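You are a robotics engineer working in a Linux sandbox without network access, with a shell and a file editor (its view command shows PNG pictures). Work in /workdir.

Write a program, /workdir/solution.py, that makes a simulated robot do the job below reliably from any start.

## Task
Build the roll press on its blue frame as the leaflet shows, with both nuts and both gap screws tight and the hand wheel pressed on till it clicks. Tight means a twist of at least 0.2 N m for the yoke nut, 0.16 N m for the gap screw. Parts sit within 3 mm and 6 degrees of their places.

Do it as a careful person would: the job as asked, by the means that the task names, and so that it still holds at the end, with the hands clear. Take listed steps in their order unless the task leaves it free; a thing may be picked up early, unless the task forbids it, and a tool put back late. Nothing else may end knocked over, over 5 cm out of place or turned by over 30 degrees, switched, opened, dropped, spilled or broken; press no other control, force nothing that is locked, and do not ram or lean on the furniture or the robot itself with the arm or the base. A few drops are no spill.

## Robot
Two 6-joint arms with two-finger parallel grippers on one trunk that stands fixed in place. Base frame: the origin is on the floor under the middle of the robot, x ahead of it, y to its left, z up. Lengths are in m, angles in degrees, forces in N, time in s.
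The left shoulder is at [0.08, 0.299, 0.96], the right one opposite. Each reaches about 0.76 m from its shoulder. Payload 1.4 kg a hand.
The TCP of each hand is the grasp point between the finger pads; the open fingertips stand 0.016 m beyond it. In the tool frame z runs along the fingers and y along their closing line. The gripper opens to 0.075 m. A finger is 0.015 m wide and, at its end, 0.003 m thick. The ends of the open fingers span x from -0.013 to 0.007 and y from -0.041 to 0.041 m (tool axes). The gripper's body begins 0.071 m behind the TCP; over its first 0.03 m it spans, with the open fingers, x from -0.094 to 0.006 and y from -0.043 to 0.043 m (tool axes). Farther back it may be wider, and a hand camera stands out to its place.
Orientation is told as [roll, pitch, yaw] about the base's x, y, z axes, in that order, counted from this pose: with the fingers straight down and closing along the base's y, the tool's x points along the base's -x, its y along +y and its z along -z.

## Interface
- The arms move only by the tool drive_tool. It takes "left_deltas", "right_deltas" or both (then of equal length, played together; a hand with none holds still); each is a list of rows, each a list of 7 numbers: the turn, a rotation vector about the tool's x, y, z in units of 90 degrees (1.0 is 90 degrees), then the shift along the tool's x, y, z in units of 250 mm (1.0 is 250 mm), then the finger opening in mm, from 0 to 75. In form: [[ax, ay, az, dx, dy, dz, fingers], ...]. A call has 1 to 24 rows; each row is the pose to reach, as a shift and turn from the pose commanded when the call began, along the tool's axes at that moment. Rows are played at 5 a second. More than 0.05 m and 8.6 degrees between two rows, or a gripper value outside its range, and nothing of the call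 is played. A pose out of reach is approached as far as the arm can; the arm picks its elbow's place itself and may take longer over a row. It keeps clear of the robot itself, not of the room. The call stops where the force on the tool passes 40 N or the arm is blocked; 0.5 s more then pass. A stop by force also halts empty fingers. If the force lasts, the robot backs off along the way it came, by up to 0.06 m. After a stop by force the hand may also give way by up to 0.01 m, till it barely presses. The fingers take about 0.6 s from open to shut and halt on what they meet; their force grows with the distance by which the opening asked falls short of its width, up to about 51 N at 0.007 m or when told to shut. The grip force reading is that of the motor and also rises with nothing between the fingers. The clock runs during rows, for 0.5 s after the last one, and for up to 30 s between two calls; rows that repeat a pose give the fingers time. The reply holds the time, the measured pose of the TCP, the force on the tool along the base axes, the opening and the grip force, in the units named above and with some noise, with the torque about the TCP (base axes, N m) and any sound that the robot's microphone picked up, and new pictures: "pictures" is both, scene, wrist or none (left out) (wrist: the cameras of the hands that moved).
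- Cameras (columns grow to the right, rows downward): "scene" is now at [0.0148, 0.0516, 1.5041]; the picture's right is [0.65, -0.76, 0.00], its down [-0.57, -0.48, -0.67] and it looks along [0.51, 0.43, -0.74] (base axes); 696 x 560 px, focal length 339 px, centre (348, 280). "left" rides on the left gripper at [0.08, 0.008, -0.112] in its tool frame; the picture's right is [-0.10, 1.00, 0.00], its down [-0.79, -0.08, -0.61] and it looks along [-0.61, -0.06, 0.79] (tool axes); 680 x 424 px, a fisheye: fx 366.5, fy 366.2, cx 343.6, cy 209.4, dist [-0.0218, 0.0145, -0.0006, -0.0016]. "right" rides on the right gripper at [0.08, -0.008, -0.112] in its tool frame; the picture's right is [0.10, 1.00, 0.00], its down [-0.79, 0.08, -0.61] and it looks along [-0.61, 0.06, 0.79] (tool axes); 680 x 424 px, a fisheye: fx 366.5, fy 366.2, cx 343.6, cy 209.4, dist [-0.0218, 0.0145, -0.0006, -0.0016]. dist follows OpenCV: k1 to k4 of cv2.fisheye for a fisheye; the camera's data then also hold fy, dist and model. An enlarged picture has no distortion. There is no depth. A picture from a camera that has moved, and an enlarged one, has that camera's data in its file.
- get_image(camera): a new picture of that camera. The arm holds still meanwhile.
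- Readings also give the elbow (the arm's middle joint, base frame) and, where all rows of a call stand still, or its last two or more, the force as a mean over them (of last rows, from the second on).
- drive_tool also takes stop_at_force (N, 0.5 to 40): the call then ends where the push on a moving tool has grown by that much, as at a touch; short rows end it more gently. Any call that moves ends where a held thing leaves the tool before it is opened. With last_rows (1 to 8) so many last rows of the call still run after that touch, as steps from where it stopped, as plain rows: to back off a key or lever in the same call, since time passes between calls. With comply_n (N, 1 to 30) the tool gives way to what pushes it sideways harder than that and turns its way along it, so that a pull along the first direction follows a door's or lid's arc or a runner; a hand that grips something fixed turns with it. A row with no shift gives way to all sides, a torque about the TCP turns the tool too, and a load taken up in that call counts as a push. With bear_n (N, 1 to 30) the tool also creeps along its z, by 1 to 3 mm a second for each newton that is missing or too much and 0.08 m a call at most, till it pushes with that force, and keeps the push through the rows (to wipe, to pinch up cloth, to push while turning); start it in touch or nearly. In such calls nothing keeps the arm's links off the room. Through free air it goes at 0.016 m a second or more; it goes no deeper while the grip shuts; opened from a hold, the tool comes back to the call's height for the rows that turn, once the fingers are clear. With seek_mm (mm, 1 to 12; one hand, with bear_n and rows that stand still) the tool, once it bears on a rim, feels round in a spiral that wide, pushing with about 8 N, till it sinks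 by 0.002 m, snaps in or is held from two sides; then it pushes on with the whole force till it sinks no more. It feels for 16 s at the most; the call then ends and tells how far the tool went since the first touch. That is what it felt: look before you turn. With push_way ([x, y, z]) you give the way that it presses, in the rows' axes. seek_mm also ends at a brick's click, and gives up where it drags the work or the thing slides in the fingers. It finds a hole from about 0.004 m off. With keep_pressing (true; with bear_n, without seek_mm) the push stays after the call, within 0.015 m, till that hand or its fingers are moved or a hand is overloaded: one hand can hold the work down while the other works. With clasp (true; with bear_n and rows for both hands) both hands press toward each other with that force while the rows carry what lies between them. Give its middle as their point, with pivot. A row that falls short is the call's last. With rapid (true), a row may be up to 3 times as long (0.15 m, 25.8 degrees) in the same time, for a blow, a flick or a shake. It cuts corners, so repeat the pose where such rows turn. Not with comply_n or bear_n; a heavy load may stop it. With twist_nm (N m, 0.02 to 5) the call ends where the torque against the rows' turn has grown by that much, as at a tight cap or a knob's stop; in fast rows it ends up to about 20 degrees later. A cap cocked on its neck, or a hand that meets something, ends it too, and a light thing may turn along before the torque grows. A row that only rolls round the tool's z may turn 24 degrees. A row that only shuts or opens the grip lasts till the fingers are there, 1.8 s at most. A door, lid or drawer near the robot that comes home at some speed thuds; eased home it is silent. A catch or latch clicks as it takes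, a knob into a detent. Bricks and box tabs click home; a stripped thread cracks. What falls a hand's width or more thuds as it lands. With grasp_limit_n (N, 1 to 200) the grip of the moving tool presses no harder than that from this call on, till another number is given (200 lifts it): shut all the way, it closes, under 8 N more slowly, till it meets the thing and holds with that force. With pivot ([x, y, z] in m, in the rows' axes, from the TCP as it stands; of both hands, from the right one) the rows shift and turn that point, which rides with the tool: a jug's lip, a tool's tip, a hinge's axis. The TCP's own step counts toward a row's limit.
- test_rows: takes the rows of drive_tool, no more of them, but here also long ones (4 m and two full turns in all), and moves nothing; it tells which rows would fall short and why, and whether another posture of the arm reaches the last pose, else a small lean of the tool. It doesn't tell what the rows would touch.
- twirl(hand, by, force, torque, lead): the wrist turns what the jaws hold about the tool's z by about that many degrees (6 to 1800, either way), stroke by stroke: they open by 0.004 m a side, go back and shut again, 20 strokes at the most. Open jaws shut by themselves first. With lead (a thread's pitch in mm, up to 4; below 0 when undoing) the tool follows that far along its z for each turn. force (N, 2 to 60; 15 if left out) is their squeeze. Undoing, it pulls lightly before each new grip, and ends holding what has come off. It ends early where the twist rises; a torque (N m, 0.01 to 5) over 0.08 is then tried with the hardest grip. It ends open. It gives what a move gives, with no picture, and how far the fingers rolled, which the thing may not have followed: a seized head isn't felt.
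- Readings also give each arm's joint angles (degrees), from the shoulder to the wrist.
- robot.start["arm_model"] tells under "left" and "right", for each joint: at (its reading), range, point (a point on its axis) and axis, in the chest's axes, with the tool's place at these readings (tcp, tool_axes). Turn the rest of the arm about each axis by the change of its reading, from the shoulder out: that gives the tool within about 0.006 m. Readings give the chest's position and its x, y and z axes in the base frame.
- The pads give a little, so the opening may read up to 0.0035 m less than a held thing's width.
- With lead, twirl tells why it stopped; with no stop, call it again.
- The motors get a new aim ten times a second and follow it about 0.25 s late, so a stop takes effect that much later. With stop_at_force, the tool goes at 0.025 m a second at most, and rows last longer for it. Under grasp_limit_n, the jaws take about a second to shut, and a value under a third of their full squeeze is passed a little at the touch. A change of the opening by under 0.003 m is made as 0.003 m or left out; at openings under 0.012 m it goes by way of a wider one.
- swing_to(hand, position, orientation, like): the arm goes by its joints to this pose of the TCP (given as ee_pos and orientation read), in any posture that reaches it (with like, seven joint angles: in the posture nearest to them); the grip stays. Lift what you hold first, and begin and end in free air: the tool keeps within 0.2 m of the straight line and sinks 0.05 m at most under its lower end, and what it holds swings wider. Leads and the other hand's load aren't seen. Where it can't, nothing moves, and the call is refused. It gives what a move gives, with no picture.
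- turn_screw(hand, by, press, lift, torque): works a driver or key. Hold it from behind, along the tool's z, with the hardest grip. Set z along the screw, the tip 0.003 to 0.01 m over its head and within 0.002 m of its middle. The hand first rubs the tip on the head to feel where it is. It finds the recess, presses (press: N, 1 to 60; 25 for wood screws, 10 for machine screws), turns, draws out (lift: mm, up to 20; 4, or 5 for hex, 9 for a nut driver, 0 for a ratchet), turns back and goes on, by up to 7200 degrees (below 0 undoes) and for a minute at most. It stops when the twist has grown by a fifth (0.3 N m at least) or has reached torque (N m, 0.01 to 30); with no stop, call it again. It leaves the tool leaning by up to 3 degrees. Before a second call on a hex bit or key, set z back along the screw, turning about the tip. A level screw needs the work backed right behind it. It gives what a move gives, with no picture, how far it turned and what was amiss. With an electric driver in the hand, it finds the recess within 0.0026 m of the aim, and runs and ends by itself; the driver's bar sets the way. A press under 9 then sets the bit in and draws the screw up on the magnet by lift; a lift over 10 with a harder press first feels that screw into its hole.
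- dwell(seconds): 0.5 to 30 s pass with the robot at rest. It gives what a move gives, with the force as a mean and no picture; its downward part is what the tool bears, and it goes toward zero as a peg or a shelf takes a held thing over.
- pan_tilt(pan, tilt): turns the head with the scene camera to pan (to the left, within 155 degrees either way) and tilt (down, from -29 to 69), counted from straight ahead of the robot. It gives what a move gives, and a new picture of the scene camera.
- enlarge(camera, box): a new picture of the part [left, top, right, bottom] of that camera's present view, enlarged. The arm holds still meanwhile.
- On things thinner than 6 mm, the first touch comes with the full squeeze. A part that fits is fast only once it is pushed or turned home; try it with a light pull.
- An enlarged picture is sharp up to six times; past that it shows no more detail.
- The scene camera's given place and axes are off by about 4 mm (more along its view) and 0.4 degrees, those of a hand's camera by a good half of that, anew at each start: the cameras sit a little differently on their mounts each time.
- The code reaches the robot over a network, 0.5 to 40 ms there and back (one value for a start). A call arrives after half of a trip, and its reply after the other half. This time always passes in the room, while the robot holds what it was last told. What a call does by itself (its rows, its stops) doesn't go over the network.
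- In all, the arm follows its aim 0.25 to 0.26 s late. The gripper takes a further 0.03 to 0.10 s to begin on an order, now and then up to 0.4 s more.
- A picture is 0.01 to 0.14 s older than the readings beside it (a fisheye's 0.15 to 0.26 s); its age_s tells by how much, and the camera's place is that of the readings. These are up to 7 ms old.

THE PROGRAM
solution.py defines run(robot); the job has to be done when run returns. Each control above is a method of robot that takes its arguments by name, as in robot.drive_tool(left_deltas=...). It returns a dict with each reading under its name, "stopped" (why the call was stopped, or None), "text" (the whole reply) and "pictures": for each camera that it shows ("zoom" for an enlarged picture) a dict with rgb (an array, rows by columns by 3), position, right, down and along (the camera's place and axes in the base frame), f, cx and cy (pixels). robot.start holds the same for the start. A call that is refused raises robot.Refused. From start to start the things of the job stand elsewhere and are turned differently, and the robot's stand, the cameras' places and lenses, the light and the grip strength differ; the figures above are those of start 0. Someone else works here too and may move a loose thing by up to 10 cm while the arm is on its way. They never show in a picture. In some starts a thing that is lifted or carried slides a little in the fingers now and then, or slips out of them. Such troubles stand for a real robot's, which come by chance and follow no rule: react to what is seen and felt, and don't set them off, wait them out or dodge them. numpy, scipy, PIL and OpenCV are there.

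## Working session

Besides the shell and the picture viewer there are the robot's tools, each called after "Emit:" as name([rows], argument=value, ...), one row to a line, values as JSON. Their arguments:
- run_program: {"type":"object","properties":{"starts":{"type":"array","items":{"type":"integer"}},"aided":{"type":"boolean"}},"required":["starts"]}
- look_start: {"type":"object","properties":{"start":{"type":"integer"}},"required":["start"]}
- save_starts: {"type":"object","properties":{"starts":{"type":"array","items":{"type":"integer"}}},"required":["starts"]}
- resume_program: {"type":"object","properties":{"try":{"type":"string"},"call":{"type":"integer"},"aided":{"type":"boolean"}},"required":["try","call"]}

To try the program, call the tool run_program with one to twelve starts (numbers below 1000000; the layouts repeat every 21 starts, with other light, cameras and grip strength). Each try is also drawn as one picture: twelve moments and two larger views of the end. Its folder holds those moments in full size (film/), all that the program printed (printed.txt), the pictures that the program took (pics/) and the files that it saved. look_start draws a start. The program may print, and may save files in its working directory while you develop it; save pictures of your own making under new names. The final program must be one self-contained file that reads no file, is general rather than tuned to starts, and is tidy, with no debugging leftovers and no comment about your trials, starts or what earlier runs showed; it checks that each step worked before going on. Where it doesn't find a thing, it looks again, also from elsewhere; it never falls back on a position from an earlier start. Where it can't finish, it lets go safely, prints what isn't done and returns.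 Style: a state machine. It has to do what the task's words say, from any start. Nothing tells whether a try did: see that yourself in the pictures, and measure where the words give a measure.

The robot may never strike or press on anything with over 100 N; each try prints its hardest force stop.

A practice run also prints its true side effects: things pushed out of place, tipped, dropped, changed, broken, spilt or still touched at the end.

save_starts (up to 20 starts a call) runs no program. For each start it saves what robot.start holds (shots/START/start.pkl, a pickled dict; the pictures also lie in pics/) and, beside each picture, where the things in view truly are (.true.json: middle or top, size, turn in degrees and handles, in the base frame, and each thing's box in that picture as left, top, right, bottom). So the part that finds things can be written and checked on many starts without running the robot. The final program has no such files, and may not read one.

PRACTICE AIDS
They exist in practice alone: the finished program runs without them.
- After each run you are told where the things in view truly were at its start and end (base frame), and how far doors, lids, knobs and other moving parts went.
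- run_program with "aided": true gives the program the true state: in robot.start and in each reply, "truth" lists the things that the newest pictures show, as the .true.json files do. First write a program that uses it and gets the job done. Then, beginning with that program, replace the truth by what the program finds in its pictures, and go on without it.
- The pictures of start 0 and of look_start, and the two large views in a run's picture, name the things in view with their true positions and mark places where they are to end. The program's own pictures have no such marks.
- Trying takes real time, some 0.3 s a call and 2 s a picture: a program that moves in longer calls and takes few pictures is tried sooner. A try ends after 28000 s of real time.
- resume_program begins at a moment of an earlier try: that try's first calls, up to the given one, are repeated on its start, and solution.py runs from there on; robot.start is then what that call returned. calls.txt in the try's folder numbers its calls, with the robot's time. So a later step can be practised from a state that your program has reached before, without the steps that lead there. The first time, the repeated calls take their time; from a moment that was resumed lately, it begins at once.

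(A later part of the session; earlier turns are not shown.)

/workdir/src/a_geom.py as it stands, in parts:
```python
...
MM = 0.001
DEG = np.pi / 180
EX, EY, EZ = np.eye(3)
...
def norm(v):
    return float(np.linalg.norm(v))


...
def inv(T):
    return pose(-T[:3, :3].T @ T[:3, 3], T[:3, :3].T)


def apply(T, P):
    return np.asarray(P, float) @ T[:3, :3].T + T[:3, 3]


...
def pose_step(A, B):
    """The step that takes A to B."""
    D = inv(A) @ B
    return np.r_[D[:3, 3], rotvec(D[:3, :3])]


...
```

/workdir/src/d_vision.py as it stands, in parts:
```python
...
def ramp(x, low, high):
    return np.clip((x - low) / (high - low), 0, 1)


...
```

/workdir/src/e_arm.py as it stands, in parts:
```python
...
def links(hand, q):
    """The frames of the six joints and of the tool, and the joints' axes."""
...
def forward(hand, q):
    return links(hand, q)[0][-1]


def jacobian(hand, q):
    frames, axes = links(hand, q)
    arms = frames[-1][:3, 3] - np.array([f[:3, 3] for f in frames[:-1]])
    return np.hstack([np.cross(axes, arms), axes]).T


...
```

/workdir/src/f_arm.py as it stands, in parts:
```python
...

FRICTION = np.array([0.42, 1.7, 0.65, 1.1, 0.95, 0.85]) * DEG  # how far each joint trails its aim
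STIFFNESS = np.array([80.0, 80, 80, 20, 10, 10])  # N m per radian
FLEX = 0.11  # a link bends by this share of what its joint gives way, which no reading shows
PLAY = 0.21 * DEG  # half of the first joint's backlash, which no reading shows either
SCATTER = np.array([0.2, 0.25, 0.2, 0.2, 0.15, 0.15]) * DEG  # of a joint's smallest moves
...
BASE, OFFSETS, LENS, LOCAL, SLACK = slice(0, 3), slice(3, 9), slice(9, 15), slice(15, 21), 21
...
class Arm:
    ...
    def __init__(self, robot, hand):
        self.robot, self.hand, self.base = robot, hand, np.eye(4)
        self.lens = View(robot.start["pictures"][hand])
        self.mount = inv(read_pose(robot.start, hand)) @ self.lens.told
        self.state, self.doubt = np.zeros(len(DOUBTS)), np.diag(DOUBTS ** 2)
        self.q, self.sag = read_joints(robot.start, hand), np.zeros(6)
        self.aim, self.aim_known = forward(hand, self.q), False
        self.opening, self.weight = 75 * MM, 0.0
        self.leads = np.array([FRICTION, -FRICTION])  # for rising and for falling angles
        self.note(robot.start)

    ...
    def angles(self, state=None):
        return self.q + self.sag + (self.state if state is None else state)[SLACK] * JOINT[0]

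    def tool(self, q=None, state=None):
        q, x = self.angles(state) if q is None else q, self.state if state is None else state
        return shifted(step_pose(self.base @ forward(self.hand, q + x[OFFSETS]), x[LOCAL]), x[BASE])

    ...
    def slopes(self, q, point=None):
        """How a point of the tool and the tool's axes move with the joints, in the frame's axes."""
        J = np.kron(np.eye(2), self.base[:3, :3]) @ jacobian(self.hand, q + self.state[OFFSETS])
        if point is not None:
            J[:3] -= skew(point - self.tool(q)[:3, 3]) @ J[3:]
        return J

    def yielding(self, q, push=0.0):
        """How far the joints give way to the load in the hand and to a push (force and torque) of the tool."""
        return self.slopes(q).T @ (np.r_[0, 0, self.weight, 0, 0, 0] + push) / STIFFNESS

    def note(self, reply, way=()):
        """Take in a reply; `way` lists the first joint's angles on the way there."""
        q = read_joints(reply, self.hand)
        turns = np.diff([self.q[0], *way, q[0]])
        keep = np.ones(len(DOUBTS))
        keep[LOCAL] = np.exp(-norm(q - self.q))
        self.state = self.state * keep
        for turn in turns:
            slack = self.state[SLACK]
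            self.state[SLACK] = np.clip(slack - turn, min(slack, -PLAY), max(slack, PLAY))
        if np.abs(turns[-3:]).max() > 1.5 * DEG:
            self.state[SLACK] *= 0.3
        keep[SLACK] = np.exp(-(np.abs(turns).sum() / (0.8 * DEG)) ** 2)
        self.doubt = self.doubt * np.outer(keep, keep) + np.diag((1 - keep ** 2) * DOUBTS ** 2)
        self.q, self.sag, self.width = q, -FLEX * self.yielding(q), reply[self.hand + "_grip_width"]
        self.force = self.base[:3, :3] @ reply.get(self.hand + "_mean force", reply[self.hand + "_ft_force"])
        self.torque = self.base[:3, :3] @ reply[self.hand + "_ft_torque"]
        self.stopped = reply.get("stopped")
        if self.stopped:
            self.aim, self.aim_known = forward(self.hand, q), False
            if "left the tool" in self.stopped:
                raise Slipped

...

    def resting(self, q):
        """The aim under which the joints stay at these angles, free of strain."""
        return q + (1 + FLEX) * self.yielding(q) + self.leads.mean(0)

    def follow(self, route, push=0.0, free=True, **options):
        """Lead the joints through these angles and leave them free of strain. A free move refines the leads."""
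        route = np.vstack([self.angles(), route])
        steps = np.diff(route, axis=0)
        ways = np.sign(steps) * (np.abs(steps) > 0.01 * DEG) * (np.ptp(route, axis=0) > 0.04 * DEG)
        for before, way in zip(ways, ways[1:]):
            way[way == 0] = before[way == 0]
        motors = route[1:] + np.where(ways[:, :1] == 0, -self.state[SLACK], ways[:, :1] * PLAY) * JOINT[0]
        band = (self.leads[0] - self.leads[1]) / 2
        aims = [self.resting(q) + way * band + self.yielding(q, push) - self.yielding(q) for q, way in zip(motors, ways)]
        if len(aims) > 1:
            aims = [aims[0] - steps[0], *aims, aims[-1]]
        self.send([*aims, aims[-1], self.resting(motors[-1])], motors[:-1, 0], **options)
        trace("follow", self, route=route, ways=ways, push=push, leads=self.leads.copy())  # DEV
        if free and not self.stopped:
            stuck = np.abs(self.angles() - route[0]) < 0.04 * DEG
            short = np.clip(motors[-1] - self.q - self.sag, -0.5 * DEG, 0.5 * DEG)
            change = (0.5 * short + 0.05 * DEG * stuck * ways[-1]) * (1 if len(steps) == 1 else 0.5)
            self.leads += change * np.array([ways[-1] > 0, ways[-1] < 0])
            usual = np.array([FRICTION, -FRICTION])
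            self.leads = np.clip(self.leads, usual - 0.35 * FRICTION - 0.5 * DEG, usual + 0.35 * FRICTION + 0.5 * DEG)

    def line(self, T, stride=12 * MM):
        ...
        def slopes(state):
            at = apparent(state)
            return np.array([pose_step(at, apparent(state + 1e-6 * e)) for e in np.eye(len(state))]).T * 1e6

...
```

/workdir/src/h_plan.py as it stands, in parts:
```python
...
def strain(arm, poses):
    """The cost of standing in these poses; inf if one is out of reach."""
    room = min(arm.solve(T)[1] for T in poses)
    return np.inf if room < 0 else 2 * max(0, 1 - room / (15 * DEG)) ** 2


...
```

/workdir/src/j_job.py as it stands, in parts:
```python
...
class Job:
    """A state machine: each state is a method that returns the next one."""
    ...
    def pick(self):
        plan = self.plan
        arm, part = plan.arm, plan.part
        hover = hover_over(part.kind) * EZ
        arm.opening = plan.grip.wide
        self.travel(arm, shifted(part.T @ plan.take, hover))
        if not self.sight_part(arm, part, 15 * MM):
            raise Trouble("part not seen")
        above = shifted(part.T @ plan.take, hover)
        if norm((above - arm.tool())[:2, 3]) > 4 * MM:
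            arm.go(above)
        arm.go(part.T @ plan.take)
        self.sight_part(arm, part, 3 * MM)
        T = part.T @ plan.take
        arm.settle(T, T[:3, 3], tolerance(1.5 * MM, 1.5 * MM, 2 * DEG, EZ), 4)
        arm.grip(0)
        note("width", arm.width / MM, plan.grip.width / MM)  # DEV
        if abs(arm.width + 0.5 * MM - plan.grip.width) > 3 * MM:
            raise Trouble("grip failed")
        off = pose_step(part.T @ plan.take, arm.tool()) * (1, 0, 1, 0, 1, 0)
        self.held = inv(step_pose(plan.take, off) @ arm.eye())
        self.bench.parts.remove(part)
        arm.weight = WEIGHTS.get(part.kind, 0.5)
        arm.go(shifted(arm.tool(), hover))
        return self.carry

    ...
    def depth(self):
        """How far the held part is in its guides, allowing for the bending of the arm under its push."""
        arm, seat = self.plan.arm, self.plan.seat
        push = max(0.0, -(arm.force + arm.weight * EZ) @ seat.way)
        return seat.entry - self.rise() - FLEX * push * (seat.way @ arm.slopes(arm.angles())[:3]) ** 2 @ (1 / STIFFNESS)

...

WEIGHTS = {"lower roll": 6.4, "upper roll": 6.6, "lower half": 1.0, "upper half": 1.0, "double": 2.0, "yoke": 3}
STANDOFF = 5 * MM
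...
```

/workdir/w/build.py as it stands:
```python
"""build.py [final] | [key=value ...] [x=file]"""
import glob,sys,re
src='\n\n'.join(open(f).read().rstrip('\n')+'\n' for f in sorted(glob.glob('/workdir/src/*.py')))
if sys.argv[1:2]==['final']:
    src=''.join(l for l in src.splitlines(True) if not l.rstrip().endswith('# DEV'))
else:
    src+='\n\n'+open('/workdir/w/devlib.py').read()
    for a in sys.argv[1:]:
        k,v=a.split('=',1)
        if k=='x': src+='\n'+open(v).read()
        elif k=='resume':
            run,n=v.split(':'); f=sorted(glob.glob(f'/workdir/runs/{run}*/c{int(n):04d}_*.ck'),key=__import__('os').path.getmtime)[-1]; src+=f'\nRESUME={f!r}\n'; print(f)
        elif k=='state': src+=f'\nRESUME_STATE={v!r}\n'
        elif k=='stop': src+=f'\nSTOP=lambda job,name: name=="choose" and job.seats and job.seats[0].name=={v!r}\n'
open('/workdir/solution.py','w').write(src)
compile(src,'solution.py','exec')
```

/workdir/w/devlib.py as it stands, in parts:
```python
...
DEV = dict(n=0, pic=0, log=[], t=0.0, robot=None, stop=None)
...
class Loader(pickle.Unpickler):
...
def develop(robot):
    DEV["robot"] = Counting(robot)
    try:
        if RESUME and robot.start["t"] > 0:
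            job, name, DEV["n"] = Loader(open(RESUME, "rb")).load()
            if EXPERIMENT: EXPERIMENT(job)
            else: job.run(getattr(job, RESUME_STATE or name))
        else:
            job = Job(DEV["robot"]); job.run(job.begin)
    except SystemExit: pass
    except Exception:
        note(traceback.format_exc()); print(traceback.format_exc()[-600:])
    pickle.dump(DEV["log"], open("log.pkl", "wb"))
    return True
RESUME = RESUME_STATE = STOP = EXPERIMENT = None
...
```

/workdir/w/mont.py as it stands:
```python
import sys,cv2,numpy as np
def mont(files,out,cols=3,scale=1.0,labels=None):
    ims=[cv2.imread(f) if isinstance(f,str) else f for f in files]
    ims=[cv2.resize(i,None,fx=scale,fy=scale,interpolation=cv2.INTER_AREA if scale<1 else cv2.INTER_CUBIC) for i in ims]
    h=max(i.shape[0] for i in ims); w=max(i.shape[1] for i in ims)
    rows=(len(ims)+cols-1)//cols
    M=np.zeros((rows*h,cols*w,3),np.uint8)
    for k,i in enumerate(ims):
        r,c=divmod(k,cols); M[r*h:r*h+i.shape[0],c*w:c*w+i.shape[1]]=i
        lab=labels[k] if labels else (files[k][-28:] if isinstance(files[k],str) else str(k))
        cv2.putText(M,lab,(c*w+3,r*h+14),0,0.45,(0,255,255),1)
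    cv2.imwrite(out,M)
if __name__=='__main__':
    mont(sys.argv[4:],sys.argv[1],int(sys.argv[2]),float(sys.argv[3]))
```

```bash
cd /workdir; cat > w/t28.py <<'E'
exec(open('/workdir/w/dev.py').read())
for run in ('022_start6','022_start12','022_start11'):
  L=pickle.load(open(f'runs/{run}/log.pkl','rb'))
  for e in L:
    if e['tag']=='follow' and e['weight']>5:
        q=e['route'][-1]; J=jacobian(e['hand'],q+e['state'][OFFSETS]); load=J[2]*e['weight']; Ld=e['leads']; w=e['ways'][-1]
        d=(1+FLEX)*load/np.array([80,80,80,20,10,10])+Ld.mean(0)+w*(Ld[0]-Ld[1])/2
        if run=='022_start6' and (100<e['n']<110 or 230<e['n']<238 or e['n']>262) or run!='022_start6' and np.linalg.norm((J@d)[:3])>.055: print(run[-2:],e['n'],len(e['route']),'lead',d/DEG,'cart',round(np.linalg.norm((J@d)[:3])/MM),round(np.linalg.norm((J@d)[3:])/DEG,1),'short',(q-e['angles'])/DEG,e['wrench'][:3])
E
OMP_NUM_THREADS=1 python3 w/t28.py | sed -E 's/ +/ /g' | cut -c1-170 | head -60
```

```text
t6 101 5 lead [ 0.02 -3.62 -1.62 0.91 -0.55 -0.04] cart 33 4.4 short [ 0. -0.43 -0.91 0.5 0.03 0.03] [-0.9 0.4 -7.5]
t6 102 17 lead [ 0.57 -4.75 -0.8 -3.24 1.49 0.22] cart 60 8.8 short [-0.59 -1.39 -1.78 -1.33 -0.1 -0.1 ] [ 2.2 -0.49 -6.2 ]
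t6 105 2 lead [-0.53 -3.04 -0.76 -3.09 0.62 -0.61] cart 44 7.0 short [ 0.18 0.05 -0.77 -0.18 -0.07 0.03] [-0.1 0.3 -7.2]
t6 106 2 lead [ 0.06 -4.73 -1.7 -3.22 -0.32 -1.48] cart 67 10.0 short [-0. -0.85 -0.25 -1.12 -0.18 0.41] [ 1.9 -0.4 -5.4]
t6 107 2 lead [ 0.06 -4.73 -1.7 -3.23 -0.33 0.25] cart 66 9.6 short [ 0. -1.02 -0.35 -0.81 -0.13 0.13] [ 0.5 0.8 -5.4]
t6 108 5 lead [ 0.57 -1.35 -0.99 -3.3 1.51 0.22] cart 32 5.8 short [ 0.05 -0.09 0.65 -1.59 -0.76 -0.08] [-0.4 0.3 -6. ]
t6 232 2 lead [-0.58 -3.25 -1.02 -3.27 -2.01 -0.47] cart 49 7.9 short [ 0.06 0.5 1.9 -2.21 -0.45 0.07] [-0.1 0.9 -6.5]
t6 233 2 lead [-0.08 -0.98 -1.93 -3.48 -2.25 -1.42] cart 36 7.4 short [-0. -1.4 -0.45 -2.2 -0.52 -0.06] [-0.2 0.9 -6.7]
t6 234 2 lead [-0.08 -5.53 -1.94 -3.5 -2.26 -1.42] cart 78 11.8 short [-0. 0.08 -2.17 -0.8 -0.19 0.11] [-0.4 0.5 -6.3]
t6 235 4 lead [ 0.4 -5.52 -0.77 -3.6 -0.06 0.45] cart 70 9.7 short [ 0.02 0.42 -1.66 -0.55 -0.47 -0.01] [ 0.6 -1. -3.6]
t6 236 2 lead [-0.08 -5.48 -1.92 -2.18 -1.1 -0.47] cart 73 9.8 short [ 0. -0.51 -0. -0.13 -0.06 0.03] [ 1.9 -1.1 -2.9]
t6 263 2 lead [-0.08 -5.62 -1.95 -3.93 -2.69 -0.45] cart 82 12.0 short [ 0.01 -0.11 -0.1 -0.66 -0.08 0.01] [ 1.1 -0.5 -7.6]
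t6 264 2 lead [-0.08 -5.71 -1.95 -3.93 -2.74 -0.45] cart 83 12.1 short [ 0.03 -0.05 -0.21 -0.77 0.21 0.01] [-0.7 -1. -7. ]
t6 265 2 lead [-0.08 -3.14 -3.12 -3.93 -0.14 -0.45] cart 67 10.4 short [-0. -0.47 -0.26 -1.02 -0.3 -0.04] [ 0.6 -0.5 -4.8]
t6 266 2 lead [-0.08 -3.14 -3.11 -2.42 -2.64 -1.32] cart 63 9.6 short [ 0. 0.53 0.94 -1.22 0.02 0.17] [ 2.2 -1.09 -6.7 ]
t6 267 2 lead [-0.08 -0.57 -1.81 -3.87 -1.39 0.45] cart 33 6.2 short [ 0.02 0.12 -0.41 -0.43 -0.02 0.09] [-1.9 0.8 -7.3]
t6 268 2 lead [-0.08 -3.11 -1.81 -3.88 -2.64 0.55] cart 57 9.0 short [ 0. -0.14 0.29 -0.8 -0.05 0.04] [ 1.7 -0.9 -6.5]
t6 270 2 lead [-0.08 -5.72 -1.81 -3.89 -1.43 -0.34] cart 81 11.6 short [-0. 0.07 -0.42 -0.23 -0.02 -0.01] [ 1.8 -1.3 -7.3]
t6 271 2 lead [-0.08 -5.68 -1.82 -3.9 -1.42 -0.34] cart 81 11.6 short [-0. -0.24 -0.87 -0.63 0. -0.1 ] [ 0.6 0.3 -3.4]
t6 272 2 lead [-0.08 -5.69 -1.82 -3.93 -1.42 -0.35] cart 81 11.7 short [ 0. -0.6 -0.06 -1.36 -0.19 -0.06] [ 0.9 -1.1 -3. ]
t6 273 2 lead [-0.08 -5.69 -1.82 -3.93 -2.7 -0.35] cart 82 11.9 short [ 0. 0.86 -1.35 0.63 -0.02 0.06] [ 1. -0.3 -7.6]
t6 274 2 lead [-0.08 -0.51 -2.87 -2.34 -1.43 0.54] cart 35 5.7 short [-0. 0.52 -0.64 -0.33 0.02 -0.02] [-1.4 0.2 -7.8]
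t6 275 2 lead [-0.08 -0.21 -3.17 -2.33 -1.43 -1.25] cart 36 6.4 short [ 0. 0.25 -0.11 -0.35 -0.02 -0.1 ] [ 0.2 0. -6.9]
t6 277 2 lead [-0.08 -0.13 -1.97 -3.69 -2.72 -0.41] cart 32 6.5 short [-0. -0.8 -0.19 -0.78 -0.19 0.07] [ 1.3 -0.6 -6. ]
t6 278 2 lead [-0.08 -5.43 -3.17 -2.31 -2.72 -1.35] cart 85 11.8 short [ 0.04 0.19 0.32 -0.89 0.49 0.2 ] [-1.4 0.9 -7. ]
t6 279 2 lead [-0.08 -0.13 -1.89 -3.65 -0.17 0.55] cart 29 5.5 short [-0. -1.1 0.55 -0.55 0.39 -0.1 ] [ 1.1 -1.1 -2. ]
t6 280 2 lead [-0.08 -5.34 -1.88 -2.28 -0.16 -1.24] cart 73 10.0 short [ 0. -0.33 -0.05 -0.45 -0.35 -0.07] [ 3.01 -2.49 -6.7 ]
t6 281 2 lead [-0.08 -5.5 -1.88 -3.64 -2.49 -0.36] cart 79 11.4 short [-0. -0.68 -0.48 -0.42 0.01 -0.07] [ 3.3 -0.69 -3.1 ]
t6 282 2 lead [-0.08 -5.5 -1.89 -3.66 -1.42 -0.36] cart 79 11.3 short [ 0. -0.88 -0.83 0.25 -0.23 -0.09] [ 1.81 -2.1 -4.3 ]
t6 283 2 lead [-0.08 -5.48 -1.85 -2.19 -1.41 -0.33] cart 74 9.7 short [ 0.04 0.13 -0.1 0.11 -0.02 0.01] [ 1.3 0. -5.7]
t6 284 2 lead [ 0.4 -5.49 -0.76 -3.69 -0.17 0.53] cart 70 9.8 short [ 0.43 0.3 -0.06 -0.71 0.65 0.28] [ 0.4 0.7 -5.4]
12 112 18 lead [ 0.44 -4.87 -1.32 -3.26 1.71 0.26] cart 69 9.5 short [-0.57 0.65 0.3 -2.37 -0.42 -0.16] [ 0.9 -0.6 -5.6]
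12 117 2 lead [-0.06 -3. -2.12 -3.92 0.79 -0.8 ] cart 58 9.2 short [ 0. 0.01 0.01 -1.37 0.03 -0.01] [-2.41 1.79 -7.6 ]
12 124 2 lead [-0.06 -2.81 -2.02 -4.2 0.7 -0.72] cart 60 9.2 short [-0. 0.02 0.01 -1.12 -0. -0.01] [-1.6 0.7 -7.9]
12 125 2 lead [-0.06 -2.81 -2.02 -4.2 0.7 -0.72] cart 60 9.2 short [ 0. 0. -0.01 -1.12 -0. 0.01] [-1.6 0.9 -7.5]
12 127 2 lead [-0.06 -2.81 -2.02 -4.2 0.7 -0.72] cart 60 9.2 short [-0. -0.01 0.01 -1.08 0. -0.02] [-1.1 0.9 -6.5]
12 128 2 lead [-0.06 -2.81 -2.02 -4.2 0.7 -0.72] cart 60 9.2 short [ 0. 0. -0. -1.07 -0. 0.01] [-1.6 0.6 -6.9]
12 129 2 lead [-0.06 -2.81 -2.02 -4.2 0.7 -0.72] cart 60 9.2 short [-0. -0. -0.01 -1.07 0. -0.01] [-2.1 1.49 -7.1 ]
12 130 2 lead [-0.06 -2.81 -2.02 -4.2 0.7 -0.72] cart 60 9.2 short [-0. -0.03 0.05 -1.12 -0. -0.01] [-2.11 2.19 -6.5 ]
12 131 2 lead [-0.06 -2.81 -2.02 -4.19 0.7 -0.72] cart 60 9.2 short [ 0. 0.01 -0. -1.07 -0. 0.01] [-1.6 -0.1 -6.1]
12 132 2 lead [-0.06 -2.81 -2.02 -4.2 0.7 -0.72] cart 60 9.2 short [ 0. -0. 0. -1.07 0. 0.01] [-1. 1. -6.2]
12 134 2 lead [-0.06 -2.81 -2.02 -4.2 -0.19 -0.72] cart 60 9.1 short [ 0. -0.01 0. -1.06 0.04 -0. ] [-2.1 1.29 -6.4 ]
12 135 2 lead [-0.06 -2.81 -2.02 -4.19 0.69 -0.72] cart 60 9.2 short [ 0. 0.01 0. -1.07 -0. -0. ] [-1.3 0.4 -7.2]
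12 136 2 lead [-0.06 -2.81 -2.02 -4.2 0.69 -0.72] cart 60 9.2 short [ 0. 0. -0.01 -1.04 -0.07 -0.01] [-1.7 0.6 -7.6]
12 137 2 lead [-0.06 -2.81 -2.02 -4.2 0.7 -0.72] cart 60 9.2 short [ 0. -0.02 0.02 -1.07 -0.02 0.03] [-1.3 0.2 -7. ]
12 138 2 lead [-0.06 -2.81 -2.02 -4.19 0.7 0.24] cart 59 9.0 short [ 0. -0.01 0.04 -1.1 0.04 0.09] [-1.2 0.7 -6.8]
12 139 2 lead [-0.06 -2.81 -2.02 -4.19 0.7 -0.67] cart 60 9.2 short [ 0. 0. -0. -1.07 -0.04 0.02] [-1.2 0.6 -7.3]
12 143 2 lead [-0.06 -4.73 -2.02 -2.71 0.71 -0.66] cart 74 9.6 short [ 0. -0.44 -0. 0.01 0.08 -0. ] [ 0.7 -0.6 -5.2]
12 145 2 lead [-0.06 -2.93 -2.94 -2.73 0.7 -0.67] cart 63 8.7 short [ 0. -0.01 -0.63 -0.08 -0.03 0.01] [-0.4 -0.4 -6.4]
12 146 2 lead [-0.06 -2.93 -3.16 -2.73 -0.18 -1.68] cart 65 9.2 short [-0. -0.04 -0.35 -0.61 -0.05 0.11] [-2.4 1.49 -7.1 ]
12 147 2 lead [-0.06 -4.97 -2.14 -4.2 0.66 0.34] cart 82 11.3 short [ 0. -0.15 -0.08 -0.88 0.03 0.05] [ 0.4 0.6 -6.6]
12 148 2 lead [-0.06 -5.04 -2.14 -4.2 0.65 -0.63] cart 83 11.5 short [ 0. -0.16 0.01 -0.96 0. 0.02] [-0.6 0.6 -6.7]
12 149 2 lead [-0.06 -5.17 -2.14 -4.2 0.65 -0.63] cart 85 11.6 short [ 0. -0.13 -0.01 -0.94 -0.03 -0.03] [ 0.8 -0.2 -6.2]
12 150 2 lead [-0.06 -5.28 -2.14 -4.2 0.66 -0.63] cart 86 11.7 short [ 0. -0.11 -0.02 -0.95 0.01 0.06] [ 1.7 -0.4 -6.3]
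12 151 2 lead [-0.06 -5.37 -2.12 -2.68 0.66 -0.61] cart 81 10.3 short [-0. -0.31 0.04 -0.17 -0.06 0.01] [ 1.2 0.3 -7.5]
12 153 2 lead [-0.06 -5.6 -2.14 -4.2 -0.26 -0.63] cart 89 12.0 short [-0. -0.14 0.02 -1.05 0.01 -0.02] [-0.1 -0.6 -7.1]
12 154 2 lead [-0.06 -5.72 -2.14 -4.2 0.64 -0.63] cart 90 12.2 short [ 0. -0.17 0.08 -1.09 -0.05 -0.04] [-1.5 1.3 -7.3]
12 155 2 lead [-0.06 -5.76 -2.14 -4.2 0.65 -0.63] cart 91 12.2 short [-0. -0.1 -0.03 -1.03 0. 0.03] [-0.9 0.6 -7.7]
12 156 2 lead [-0.06 -5.76 -2.14 -4.2 0.65 -0.63] cart 91 12.2 short [ 0. -0.09 0.01 -1.05 0.01 0.01] [ 0.2 0.9 -7.6]
12 157 2 lead [-0.06 -3.32 -2.14 -4.19 0.65 -0.63] cart 66 9.8 short [-0. -0.01 -0.01 -1.07 -0.02 -0.01] [-0.8 -0. -6.5]
```

```bash
cd /workdir; cat > w/t28.py <<'E'
exec(open('/workdir/w/dev.py').read())
import re
for run in ('022_start6','022_start12','022_start11'):
  L=pickle.load(open(f'runs/{run}/log.pkl','rb'))
  bl={int(m) for m in re.findall(r'\[(\d+) \d+s\] STOPPED',open(f'runs/{run}/notes.txt').read())}
  prev=None; k=0
  for e in L:
    if e['tag']=='follow' and e['weight']>5:
        q=e['route'][-1]; J=jacobian(e['hand'],q+e['state'][OFFSETS]); load=J[2]*e['weight']; Ld=e['leads']; w=e['ways'][-1]
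        rest=q+(1+FLEX)*load/np.array([80,80,80,20,10,10])+Ld.mean(0); lead=rest+w*(Ld[0]-Ld[1])/2
        q0=e['route'][0]; k+=1
        f=lambda a,b: (round(norm(pose_step(forward(e['hand'],a),forward(e['hand'],b))[:3])/MM),round(norm(pose_step(forward(e['hand'],a),forward(e['hand'],b))[3:])/DEG,1))
        if len(e['route'])==2 and (run=='022_start6' and e['n']>230 or k%9==0): print(run[-2:],e['n'],e['hand'][0],'B' if e['n'] in bl else '-','rest',f(rest,q0),'lead',f(lead,q0),'q',(q/DEG).round(),'aim3',(lead[2]/DEG).round())
E
OMP_NUM_THREADS=1 python3 w/t28.py | sed -E 's/ +/ /g' | cut -c1-170 | head -60
```

```text
t6 112 l - rest (52, 7.8) lead (40, 7.5) q [ 30. 55. 64. 26. 79. -60.] aim3 63.0
t6 122 l - rest (51, 7.6) lead (57, 9.1) q [ 30. 55. 64. 26. 79. -60.] aim3 63.0
t6 132 l - rest (38, 5.7) lead (18, 3.5) q [ 30. 56. 64. 27. 79. -60.] aim3 63.0
t6 143 l - rest (54, 7.6) lead (59, 9.0) q [ 30. 56. 63. 27. 79. -60.] aim3 61.0
t6 153 l - rest (54, 7.7) lead (59, 9.1) q [ 30. 56. 63. 27. 79. -60.] aim3 61.0
t6 232 l - rest (56, 8.6) lead (53, 9.0) q [ 26. 53. 50. 43. 66. -61.] aim3 49.0
t6 233 l B rest (43, 7.1) lead (30, 7.1) q [ 26. 54. 48. 44. 66. -62.] aim3 46.0
t6 234 l B rest (78, 12.1) lead (106, 16.2) q [ 26. 54. 49. 44. 66. -62.] aim3 47.0
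t6 236 l B rest (60, 8.1) lead (83, 10.3) q [ 26. 52. 62. 32. 67. -61.] aim3 60.0
t6 238 l - rest (63, 10.1) lead (48, 10.0) q [ 25. 53. 62. 30. 66. -62.] aim3 60.0
t6 239 l - rest (57, 9.0) lead (41, 8.1) q [ 25. 53. 62. 30. 66. -61.] aim3 60.0
t6 240 l - rest (56, 8.9) lead (39, 8.2) q [ 25. 53. 62. 30. 66. -61.] aim3 60.0
t6 241 l - rest (59, 9.0) lead (65, 10.5) q [ 25. 53. 62. 30. 66. -62.] aim3 60.0
t6 242 l - rest (59, 8.9) lead (64, 10.4) q [ 25. 53. 62. 30. 66. -62.] aim3 60.0
t6 243 l - rest (58, 8.8) lead (64, 10.3) q [ 25. 53. 62. 30. 66. -62.] aim3 60.0
t6 245 l - rest (58, 8.8) lead (64, 10.3) q [ 25. 53. 62. 30. 66. -62.] aim3 60.0
t6 246 l - rest (58, 8.8) lead (64, 10.2) q [ 25. 53. 62. 30. 66. -62.] aim3 60.0
t6 247 l - rest (59, 8.9) lead (64, 10.3) q [ 25. 53. 62. 30. 66. -62.] aim3 60.0
t6 248 l - rest (58, 8.7) lead (63, 9.8) q [ 25. 53. 62. 30. 66. -61.] aim3 60.0
t6 249 l - rest (58, 8.7) lead (64, 10.2) q [ 25. 53. 62. 30. 66. -61.] aim3 60.0
t6 250 l - rest (58, 8.7) lead (64, 10.2) q [ 25. 53. 62. 30. 66. -61.] aim3 60.0
t6 252 l - rest (58, 8.6) lead (63, 10.1) q [ 25. 53. 62. 30. 66. -61.] aim3 60.0
t6 253 l - rest (58, 8.6) lead (63, 10.1) q [ 25. 53. 62. 30. 66. -61.] aim3 60.0
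t6 254 l - rest (58, 8.7) lead (64, 10.2) q [ 25. 53. 62. 30. 66. -61.] aim3 60.0
t6 255 l - rest (58, 8.7) lead (64, 10.1) q [ 25. 53. 62. 30. 66. -61.] aim3 60.0
t6 256 l - rest (58, 8.7) lead (64, 10.2) q [ 25. 53. 62. 30. 66. -61.] aim3 60.0
t6 257 l - rest (58, 8.7) lead (64, 10.1) q [ 25. 53. 62. 30. 66. -61.] aim3 60.0
t6 258 l - rest (43, 6.5) lead (20, 4.1) q [ 25. 54. 62. 31. 66. -61.] aim3 60.0
t6 259 l - rest (45, 6.7) lead (22, 4.3) q [ 25. 54. 62. 31. 66. -62.] aim3 60.0
t6 260 l - rest (46, 6.8) lead (23, 4.4) q [ 25. 54. 61. 32. 66. -62.] aim3 59.0
t6 261 l - rest (64, 8.6) lead (89, 11.1) q [ 25. 53. 61. 32. 66. -62.] aim3 59.0
t6 263 l - rest (59, 8.8) lead (91, 12.9) q [ 25. 53. 61. 31. 65. -62.] aim3 59.0
t6 264 l - rest (60, 8.8) lead (92, 13.0) q [ 25. 53. 61. 31. 65. -62.] aim3 59.0
t6 265 l B rest (61, 8.8) lead (75, 11.4) q [ 25. 53. 61. 31. 65. -62.] aim3 58.0
t6 266 l - rest (66, 9.2) lead (76, 11.1) q [ 25. 54. 60. 32. 65. -62.] aim3 56.0
t6 267 l - rest (46, 7.0) lead (28, 5.6) q [ 25. 54. 59. 33. 65. -62.] aim3 57.0
t6 268 l - rest (57, 8.4) lead (63, 9.7) q [ 25. 54. 59. 33. 65. -62.] aim3 57.0
t6 270 l - rest (58, 8.4) lead (89, 12.4) q [ 25. 54. 59. 33. 65. -62.] aim3 57.0
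t6 271 l B rest (57, 8.3) lead (89, 12.4) q [ 25. 54. 59. 32. 65. -62.] aim3 57.0
t6 272 l B rest (65, 9.7) lead (97, 13.8) q [ 25. 54. 60. 31. 65. -62.] aim3 58.0
t6 273 l - rest (66, 9.7) lead (97, 13.9) q [ 25. 54. 60. 31. 65. -62.] aim3 58.0
t6 274 l - rest (52, 7.5) lead (37, 5.7) q [ 25. 53. 61. 31. 65. -62.] aim3 58.0
t6 275 l - rest (53, 7.8) lead (39, 6.8) q [ 25. 53. 61. 31. 65. -62.] aim3 57.0
t6 277 l B rest (52, 7.7) lead (33, 6.8) q [ 25. 53. 61. 31. 65. -62.] aim3 59.0
t6 278 l - rest (64, 8.9) lead (101, 13.4) q [ 25. 54. 60. 32. 65. -62.] aim3 57.0
t6 279 l B rest (49, 7.3) lead (30, 5.6) q [ 25. 54. 59. 32. 65. -62.] aim3 58.0
t6 280 l - rest (59, 8.1) lead (86, 11.1) q [ 25. 54. 59. 33. 65. -62.] aim3 57.0
t6 281 l B rest (57, 8.2) lead (89, 12.4) q [ 25. 54. 59. 33. 65. -62.] aim3 57.0
t6 282 l B rest (63, 9.1) lead (95, 13.1) q [ 25. 54. 59. 32. 65. -62.] aim3 58.0
t6 283 l - rest (52, 7.2) lead (79, 9.9) q [ 25. 55. 60. 32. 65. -62.] aim3 58.0
t6 284 l - rest (51, 8.6) lead (74, 11.1) q [ 26. 54. 63. 28. 66. -61.] aim3 62.0
12 122 l - rest (59, 9.2) lead (48, 8.8) q [ 29. 60. 59. 30. 83. -60.] aim3 57.0
12 132 l - rest (59, 8.8) lead (64, 10.2) q [ 29. 61. 59. 30. 83. -60.] aim3 57.0
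12 142 l - rest (46, 6.8) lead (28, 4.9) q [ 29. 62. 59. 31. 83. -60.] aim3 57.0
12 153 l - rest (65, 9.4) lead (94, 13.2) q [ 29. 61. 59. 31. 83. -60.] aim3 56.0
12 163 l - rest (65, 9.6) lead (71, 11.0) q [ 29. 61. 58. 31. 83. -60.] aim3 56.0
12 239 l - rest (60, 10.0) lead (50, 9.7) q [ 26. 56. 48. 47. 72. -62.] aim3 46.0
12 249 l - rest (61, 9.5) lead (67, 11.0) q [ 26. 58. 56. 37. 71. -62.] aim3 54.0
12 260 l - rest (61, 9.5) lead (66, 10.9) q [ 26. 58. 56. 37. 71. -62.] aim3 54.0
11 110 l - rest (60, 9.5) lead (48, 9.0) q [ 30. 60. 59. 31. 85. -64.] aim3 57.0
```

```bash
cd /workdir; cat > w/t28.py <<'E'
exec(open('/workdir/w/dev.py').read())
import re
for run in ('022_start6','022_start12','022_start11'):
  L=pickle.load(open(f'runs/{run}/log.pkl','rb'))
  bl={int(m) for m in re.findall(r'\[(\d+) \d+s\] STOPPED',open(f'runs/{run}/notes.txt').read())}
  R=[]
  for e in L:
    if e['tag']=='follow' and e['weight']>5:
        q=e['route'][-1]; J=jacobian(e['hand'],q+e['state'][OFFSETS]); load=J[2]*e['weight']; Ld=e['leads']; w=e['ways'][-1]
        rest=q+(1+FLEX)*load/np.array([80,80,80,20,10,10])+Ld.mean(0)
        A,B=forward(e['hand'],rest),forward(e['hand'],e['q']); d=pose_step(A,B)
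        R.append((e['n'] in bl,e['n'],norm(d[:3])/MM,norm(d[3:])/DEG,*((rest-e['q'])/DEG)[1:5],*e['wrench'][:3]))
  R=np.array(R); print(run, 'offsets', L[-1]['state'][OFFSETS]/DEG, [e for e in L if e['hand']=='left'][-1]['state'][OFFSETS]/DEG)
  ok=R[R[:,0]==0]; print(ok[np.argsort(-ok[:,2])[:4],1:]); print(R[R[:,0]==1][:,1:])
E
OMP_NUM_THREADS=1 python3 w/t28.py | sed -E 's/ +/ /g' | cut -c1-170 | head -60
```

```text
022_start6 offsets [-0.2 0.62 -0.01 -0.72 0.92 -1.13] [ 0.21 1.66 -2.07 8.26 2.09 -1.73]
[[264. 55.67 8.19 -2.9 -1.98 -3.04 -1.11 -0.7 -1. -7. ]
 [263. 54.79 8.03 -2.92 -1.87 -2.92 -1.39 1.1 -0.5 -7.6 ]
 [229. 54.13 8.29 -4.1 0.04 -3.99 -1.31 3.7 -1.29 -6. ]
 [240. 54.05 8.35 -2.82 -1.56 -3.74 -1.25 0.7 0.6 -7.3 ]]
[[102. 76.84 10.87 -4.18 -3.22 -3.32 0.45 2.2 -0.49 -6.2 ]
 [106. 59.45 8.46 -3.61 -1.78 -3.03 0.32 1.9 -0.4 -5.4 ]
 [107. 61.19 8.52 -3.78 -1.89 -2.74 0.37 0.5 0.8 -5.4 ]
 [158. 48.85 7.32 -2.78 -0.91 -3.51 0.45 1.1 -0.1 -1.8 ]
 [233. 73.63 11.12 -4.37 -2.21 -4.2 -1.6 -0.2 0.9 -6.7 ]
 [234. 67.42 9.88 -2.89 -3.94 -2.82 -1.27 -0.4 0.5 -6.3 ]
 [235. 61.94 8.95 -2.55 -3.43 -2.65 -1.52 0.6 -1. -3.6 ]
 [236. 55.4 7.55 -3.43 -1.75 -2.13 -1.07 1.9 -1.1 -2.9 ]
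 [265. 61.29 8.98 -3.32 -2.03 -3.28 -1.59 0.6 -0.5 -4.8 ]
 [271. 60.46 8.7 -3.04 -2.51 -2.86 -1.32 0.6 0.3 -3.4 ]
 [272. 60.66 9.03 -3.41 -1.71 -3.63 -1.51 0.9 -1.1 -3. ]
 [277. 59.35 8.49 -3.29 -1.99 -2.93 -1.52 1.3 -0.6 -6. ]
 [279. 54.35 7.61 -3.55 -1.16 -2.66 -0.83 1.1 -1.1 -2. ]
 [281. 58.45 8.2 -3.21 -2.19 -2.52 -1.3 3.3 -0.69 -3.1 ]
 [282. 61.19 8.16 -3.41 -2.54 -1.87 -1.54 1.81 -2.1 -4.3 ]]
022_start12 offsets [-0.07 0. -0.11 -0.85 0.05 -2.97] [-0.07 0. -0.11 -0.85 0.05 -2.97]
[[155. 60.56 8.77 -3.13 -1.99 -3.56 0.58 -0.9 0.6 -7.7 ]
 [154. 60.51 8.79 -3.18 -1.88 -3.62 0.53 -1.5 1.3 -7.3 ]
 [161. 60.35 8.9 -3.04 -1.97 -3.78 0.55 -0.2 -0.9 -6.8 ]
 [158. 60.34 8.76 -3.12 -1.95 -3.59 0.58 0.6 0.6 -7.4 ]]
[]
022_start11 offsets [-1.24 0.75 0.28 1.97 -2.03 0.13] [-0.34 0.07 -0.27 -0.63 -1.64 1.18]
[[235. 62.01 9.47 -3.18 -2.04 -4.05 -0.89 2.9 -0.68 -6.1 ]
 [253. 61.31 8.97 -3.55 -1.79 -3.31 -1.46 -0. 0.6 -7.7 ]
 [237. 61.1 9.32 -3.26 -1.81 -4.04 -0.84 -0.4 -0. -6.8 ]
 [254. 61.07 8.93 -3.46 -1.91 -3.24 -1.45 -0.4 -0.1 -6.9 ]]
[]
```

```bash
cd /workdir; for r in 022_start6 022_start11 022_start12; do grep -A3 -E "== (carry|release) .*(roll|yoke)" runs/$r/notes.txt | grep -E "==|locate|weight" | sed -E 's/ +/ /g' | cut -c1-120; done; grep -E "^\[3(2[5-9]|[3-7][0-9]) " runs/022_start12/notes.txt | sed -E 's/ +/ /g' | cut -c1-150
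```

```text
[101 189s] == carry lower roll
[102 194s] weight [ 2.2 -0.49 -6.2 ]
[103 194s] locate 0.66 [-4.03 2.43 -4.24 0.24 0.74 0.26] chi 16.9
[158 256s] == release lower roll
[162 260s] == choose left double
[228 367s] == carry upper roll
[229 372s] weight [ 3.7 -1.29 -6. ]
[230 372s] locate 0.78 [ 3.4 0.26 1.24 -0.04 0.11 0.31] chi 6.5
[284 437s] == release upper roll
[287 441s] locate 0.36 [ 1.71 -0.65 -0.62 -0.02 -0.18 -0.04] chi 3.2
[99 187s] == carry lower roll
[100 192s] weight [-4.31 2.08 -7.4 ]
[101 192s] locate 0.74 [-0.76 1.88 -1.05 0.08 0.3 0.22] chi 2.3
[130 226s] == release lower roll
[133 230s] locate 0.38 [-0.12 -1.16 0.26 -0.02 -0. -0.34] chi 2.9
[133 230s] == choose left double
[193 332s] == carry upper roll
[194 336s] weight [-1. 0.69 -6.9 ]
[195 336s] locate 0.78 [ 0.17 1.47 -0.22 0.08 0.12 0.13] chi 0.7
[276 426s] == release upper roll
[279 430s] locate 0.47 [ 1.34 -0.08 0.9 -0.07 -0.08 0.04] chi 2.3
[279 430s] == choose left upper half
[111 199s] == carry lower roll
[112 204s] weight [ 0.9 -0.6 -5.6]
[113 204s] locate 0.67 [-1.48 2.57 -1.35 0.06 0.17 0.24] chi 2.9
[169 265s] == release lower roll
[172 269s] locate 0.44 [ 1.11 -1.1 0.65 -0.05 -0.16 -0.12] chi 2.5
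[172 269s] == choose left double
[235 375s] == carry upper roll
[236 380s] weight [ 0.6 0.3 -6.7]
[237 380s] locate 0.69 [ 0.1 1.08 -0.36 0.06 0.07 0.1 ] chi 0.4
[268 414s] == release upper roll
[271 417s] locate 0.46 [ 0.75 -0.85 0.56 -0.09 -0.03 -0.11] chi 1.9
[271 417s] == choose left upper half
[339 521s] == carry yoke
[340 526s] weight [ 1. -0.2 -3.4]
[341 526s] locate 0.68 [-1.93 -2.09 0.63 -0.13 0.19 -0.03] chi 2.8
[372 562s] == release yoke
[375 564s] == choose left nut
[325 494s] locate 0.75 [ 1. -1.5 0.62 -0.02 -0.02 -0.16] chi 2.3
[325 494s] check right upper half 0.89 [ 0.34 -0.43 -0.22 0.26 0.32 -0.14]
[325 494s] == choose yoke
[325 494s] plan yoke left 2.4 [-0.03 0.07 0.02] [ 0.5 0. -0.87] 0.0
[325 494s] == pick yoke
[330 509s] locate 0.9 [ 0.53 4.46 -0.86 0.25 -0.11 0.19] chi 2.4
[330 509s] part yoke 0.9 [ 0.54 2.77 0.02 0.13 -0.08 0.09]
[333 513s] part yoke 0.19 [-1.11 -1.55 -0.16 0.05 0.01 -0.45]
[337 518s] settled 4 1.06 [-1.35 -0.34 -0.73 0.05 0.3 0.05]
[338 519s] width 23.8 24.0
[339 521s] == carry yoke
[340 526s] weight [ 1. -0.2 -3.4]
[341 526s] locate 0.68 [-1.93 -2.09 0.63 -0.13 0.19 -0.03] chi 2.8
[342 526s] held 0.69 [-0.69 0.69 -0.82 0.56 0.36 -0.06]
[345 530s] settled 3 12.76 [ 10.3 -15.58 4.09 -4.31 -3.19 -0.03]
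[345 530s] == insert yoke
[348 533s] locate 0.67 [-0.79 -0.46 -0.22 0.09 0.02 -0.08] chi 1.7
[354 541s] settled 6 22.67 [ 7.5 -14.6 9.54 -2.95 -2.18 -0.42]
[356 542s] locate 0.68 [-0.61 -0.46 0.03 0.06 0.02 -0.08] chi 1.0
[362 549s] settled 6 25.95 [ 9.85 -16.25 12.95 -3.29 -2.55 -0.55]
[364 550s] locate 0.65 [ 0.83 1.43 -0.02 0.05 0.01 0.17] chi 4.8
[370 558s] settled 6 22.55 [ 11.1 -12.56 12.09 -2.72 -2.72 -0.11]
[371 559s] dive [-11.04 13.85 13.84 3.13 2.84 0.2 ] 8.064 [ 0.58 0.11 -4.72]
[371 559s] == lower yoke
[372 562s] lowered [-10.49 13.45 8.05 3.09 1.77 0.33] 0.0 [-1.4 1.3 5.9]
[372 562s] == release yoke
[375 564s] check yoke 0.35 [ 0.09 0.22 -0.62 0.29 -1.56 0.01]
[375 564s] == choose left nut
```

```bash
cd /workdir; python3 - <<'E'
import re
p='src/f_arm.py'; s=open(p).read()
s=s.replace('''FRICTION = np.array([0.42, 1.7, 0.65, 1.1, 0.95, 0.85]) * DEG  # how far each joint trails its aim
STIFFNESS = np.array([80.0, 80, 80, 20, 10, 10])  # N m per radian
FLEX = 0.11  # a link bends by this share of what its joint gives way, which no reading shows
''','''FRICTION = np.array([0.42, 0.34, 0.1, 0.85, 0.88, 0.9]) * DEG  # how far each joint trails its aim, unloaded
FRICTION_RISE = np.array([0.12, 0.117, 0.155, 0.33, 0.33, 0.33]) * DEG  # and how much farther for each N m
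MASSES = [(1, (0, 0, 0.13), 1.47), (2, (0.12, 0, 0.054), 0.98), (3, (0.055, 0, 0), 0.47), (4, (0.03, 0, 0), 0.4),
          (5, (0.09, 0, -0.005), 0.75)]  # link, place on it, kg
STIFFNESS = np.array([80.0, 80, 80, 10, 10, 10])  # of the motors, N m per radian
RIGIDITY = np.array([800.0, 800, 800, 200, 100, 100])  # of the links, whose bending no reading shows
''')
s=s.replace('''        self.opening, self.weight = 75 * MM, 0.0
        self.leads = np.array([FRICTION, -FRICTION])  # for rising and for falling angles
''','''        self.opening, self.weight, self.centre = 75 * MM, 0.0, np.zeros(3)
        self.trims = np.zeros((2, 6))  # what the friction differs by, for rising and for falling angles
''')
s=s.replace('''    def yielding(self, q, push=0.0):
        """How far the joints give way to the load in the hand and to a push (force and torque) of the tool."""
        return self.slopes(q).T @ (np.r_[0, 0, self.weight, 0, 0, 0] + push) / STIFFNESS
''','''    def effort(self, q, push=0.0):
        """The joints' torques for the load in the hand and for a push (force and torque) of the tool."""
        lift = self.weight * EZ
        return self.slopes(q).T @ (np.r_[lift, np.cross(self.tool(q)[:3, :3] @ self.centre, lift)] + push)

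    def friction(self, q, push=0.0):
        frames, axes = links(self.hand, q + self.state[OFFSETS])
        torques = self.effort(q, push)
        for link, place, mass in MASSES:
            for j in range(link + 1):
                torques[j] += np.cross(apply(frames[link], place) - frames[j][:3, 3], 9.81 * mass * EZ) @ axes[j]
        return FRICTION + FRICTION_RISE * np.abs(torques) + (self.trims[0] - self.trims[1]) / 2
''')
s=s.replace('-FLEX * self.yielding(q)','-self.effort(q) / RIGIDITY')
s=s.replace('''    def resting(self, q):
        """The aim under which the joints stay at these angles, free of strain."""
        return q + (1 + FLEX) * self.yielding(q) + self.leads.mean(0)
''','''    def resting(self, q):
        """The aim under which the joints stay at these angles. Friction bears part of a heavy load."""
        effort = self.effort(q)
        borne = 0.5 * ramp(self.weight, 4, 6) * np.sign(effort) * self.friction(q) * (0, 1, 1, 1, 0, 0)
        return self.aiming(q, 0) - borne

    def aiming(self, q, way, push=0.0):
        """The aim under which the joints, each moving its way, come to these angles."""
        return q + self.effort(q) / RIGIDITY + self.effort(q, push) / STIFFNESS + self.trims.mean(0) + way * self.friction(q, push)
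''')
s=s.replace('''        band = (self.leads[0] - self.leads[1]) / 2
        aims = [self.resting(q) + way * band + self.yielding(q, push) - self.yielding(q) for q, way in zip(motors, ways)]
''','''        aims = [self.aiming(q, way, push) for q, way in zip(motors, ways)]
''')
s=s.replace("push=push, leads=self.leads.copy())","push=push, trims=self.trims.copy())")
s=s.replace('''            self.leads += change * np.array([ways[-1] > 0, ways[-1] < 0])
            usual = np.array([FRICTION, -FRICTION])
            self.leads = np.clip(self.leads, usual - 0.35 * FRICTION - 0.5 * DEG, usual + 0.35 * FRICTION + 0.5 * DEG)
''','''            self.trims = np.clip(self.trims + change * np.array([ways[-1] > 0, ways[-1] < 0]), -1.2 * DEG, 1.2 * DEG)
''')
s=s.replace("A free move refines the leads.","A free move refines the trims.")
open(p,'w').write(s)
p='src/j_job.py'; s=open(p).read()
s=s.replace('''        arm.weight = WEIGHTS.get(part.kind, 0.5)
''','''        arm.weight, arm.centre = WEIGHTS.get(part.kind, 0.5), apply(inv(plan.take), CENTRES.get(part.kind, part.shape.middle))
''')
s=s.replace("FLEX * push * (seat.way @ arm.slopes(arm.angles())[:3]) ** 2 @ (1 / STIFFNESS)","push * (seat.way @ arm.slopes(arm.angles())[:3]) ** 2 @ (1 / RIGIDITY)")
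s=s.replace('''"lower roll": 6.4, "upper roll": 6.6''','''"lower roll": 6.7, "upper roll": 6.9''').replace('"yoke": 3}','''"yoke": 3.4}
CENTRES = {"lower roll": 9 * MM * EY, "upper roll": 6 * MM * EY}''')
open(p,'w').write(s)
p='w/devlib.py'; s=open(p).read()
s=s.replace('''            job, name, DEV["n"] = Loader(open(RESUME, "rb")).load()
''','''            job, name, DEV["n"] = Loader(open(RESUME, "rb")).load()
            fresh = Job(DEV["robot"])
            for k, v in fresh.__dict__.items(): job.__dict__.setdefault(k, v)
            for a in job.arms:
                for k, v in fresh.arms[0].__dict__.items(): a.__dict__.setdefault(k, np.copy(v) if isinstance(v, np.ndarray) else v)
''')
open(p,'w').write(s)
E
grep -n "FLEX\|leads\|yielding" src/*.py; python3 w/build.py "stop=left nut" resume=022_start12:325; ls runs/022_start12/c0325*
```

```text
src/j_job.py:255:        """Creep to where a nod leads the part into its guides, until a picture confirms the place."""
/workdir/runs/022_start12/c0325_pick.ck
runs/022_start12/c0325_choose.ck
runs/022_start12/c0325_pick.ck
```

Emit:
resume_program(try="022_start12", call=325)

```text
start 12: the program ran to its end; ended at 494 s after 0 calls; force stops 0; side effects: none; picture: runs/023_start12/film.png
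truly, at the start (base frame, m): 
truly, at the end (base frame, m): lower roll middle [0.59, 0.015, 0.789], turned 180.0 degrees; long-ended upper roll middle [0.59, 0.005, 0.824], turned 0.0 degrees; press yoke middle [0.686, 0.289, 0.746], turned -89.0 degrees; half bearing middle [0.59, -0.056, 0.781], turned -90.0 degrees; double bearing middle [0.59, -0.056, 0.807], turned -90.0 degrees; half bearing middle [0.59, 0.076, 0.833], turned -90.0 degrees; feed table middle [0.638, -0.191, 0.758], turned -127.0 degrees; half bearing middle [0.59, 0.076, 0.781], turned -90.0 degrees; double bearing middle [0.59, 0.076, 0.807], turned -90.0 degrees; half bearing middle [0.59, -0.056, 0.833], turned -90.0 degrees; feed table middle [0.743, -0.317, 0.758], turned -66.0 degrees; yoke nut middle [0.634, -0.281, 0.749], turned -104.0 degrees; gap screw middle [0.565, -0.292, 0.77], turned -96.0 degrees; yoke nut middle [0.506, -0.369, 0.749], turned -86.0 degrees; gap screw middle [0.559, -0.352, 0.77], turned -96.0 degrees; hand wheel middle [0.458, -0.196, 0.776], turned 15.0 degrees
Traceback (most recent call last):
  File "solution.py", line 1836, in develop
    fresh = Job(DEV["robot"])
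  File "solution.py", line 1478, in __init__
    self.arms = [Arm(robot, hand) for hand in SIDE]
                 ~~~^^^^^^^^^^^^^
  File "solution.py", line 792, in __init__
    self.lens = View(robot.start["pictures"][hand])
                     ~~~~~~~~~~~~~~~~~~~~~~~^^^^^^
KeyError: 'left'
```

```bash
cd /workdir; python3 - <<'E'
p='w/devlib.py'; s=open(p).read()
s=s.replace('''fresh = Job(DEV["robot"])
''','''fresh = Job(type("R", (), dict(start=pickle.load(open("/workdir/shots/1/start.pkl", "rb")))))
''')
open(p,'w').write(s)
E
python3 w/build.py "stop=left nut" resume=022_start12:325
```

```text
/workdir/runs/022_start12/c0325_pick.ck
```

Emit:
resume_program(try="022_start12", call=325)

```text
start 12: the program ran to its end; ended at 563 s after 50 calls; force stops 0; side effects: cal yoke is still touched; picture: runs/024_start12/film.png
truly, at the start (base frame, m): 
truly, at the end (base frame, m): lower roll middle [0.59, 0.015, 0.789], turned 180.0 degrees; long-ended upper roll middle [0.59, 0.005, 0.824], turned 0.0 degrees; press yoke middle [0.598, 0.024, 0.863], turned -84.0 degrees; half bearing middle [0.59, -0.056, 0.781], turned -90.0 degrees; double bearing middle [0.59, -0.056, 0.807], turned -90.0 degrees; half bearing middle [0.59, 0.076, 0.833], turned -90.0 degrees; feed table middle [0.638, -0.191, 0.758], turned -127.0 degrees; half bearing middle [0.59, 0.076, 0.781], turned -90.0 degrees; double bearing middle [0.59, 0.076, 0.807], turned -90.0 degrees; half bearing middle [0.59, -0.056, 0.833], turned -90.0 degrees; feed table middle [0.743, -0.317, 0.758], turned -66.0 degrees; yoke nut middle [0.634, -0.281, 0.749], turned -104.0 degrees; gap screw middle [0.565, -0.292, 0.77], turned -96.0 degrees; yoke nut middle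 [0.506, -0.369, 0.749], turned -86.0 degrees; gap screw middle [0.559, -0.352, 0.77], turned -96.0 degrees; hand wheel middle [0.458, -0.196, 0.776], turned 15.0 degrees
```

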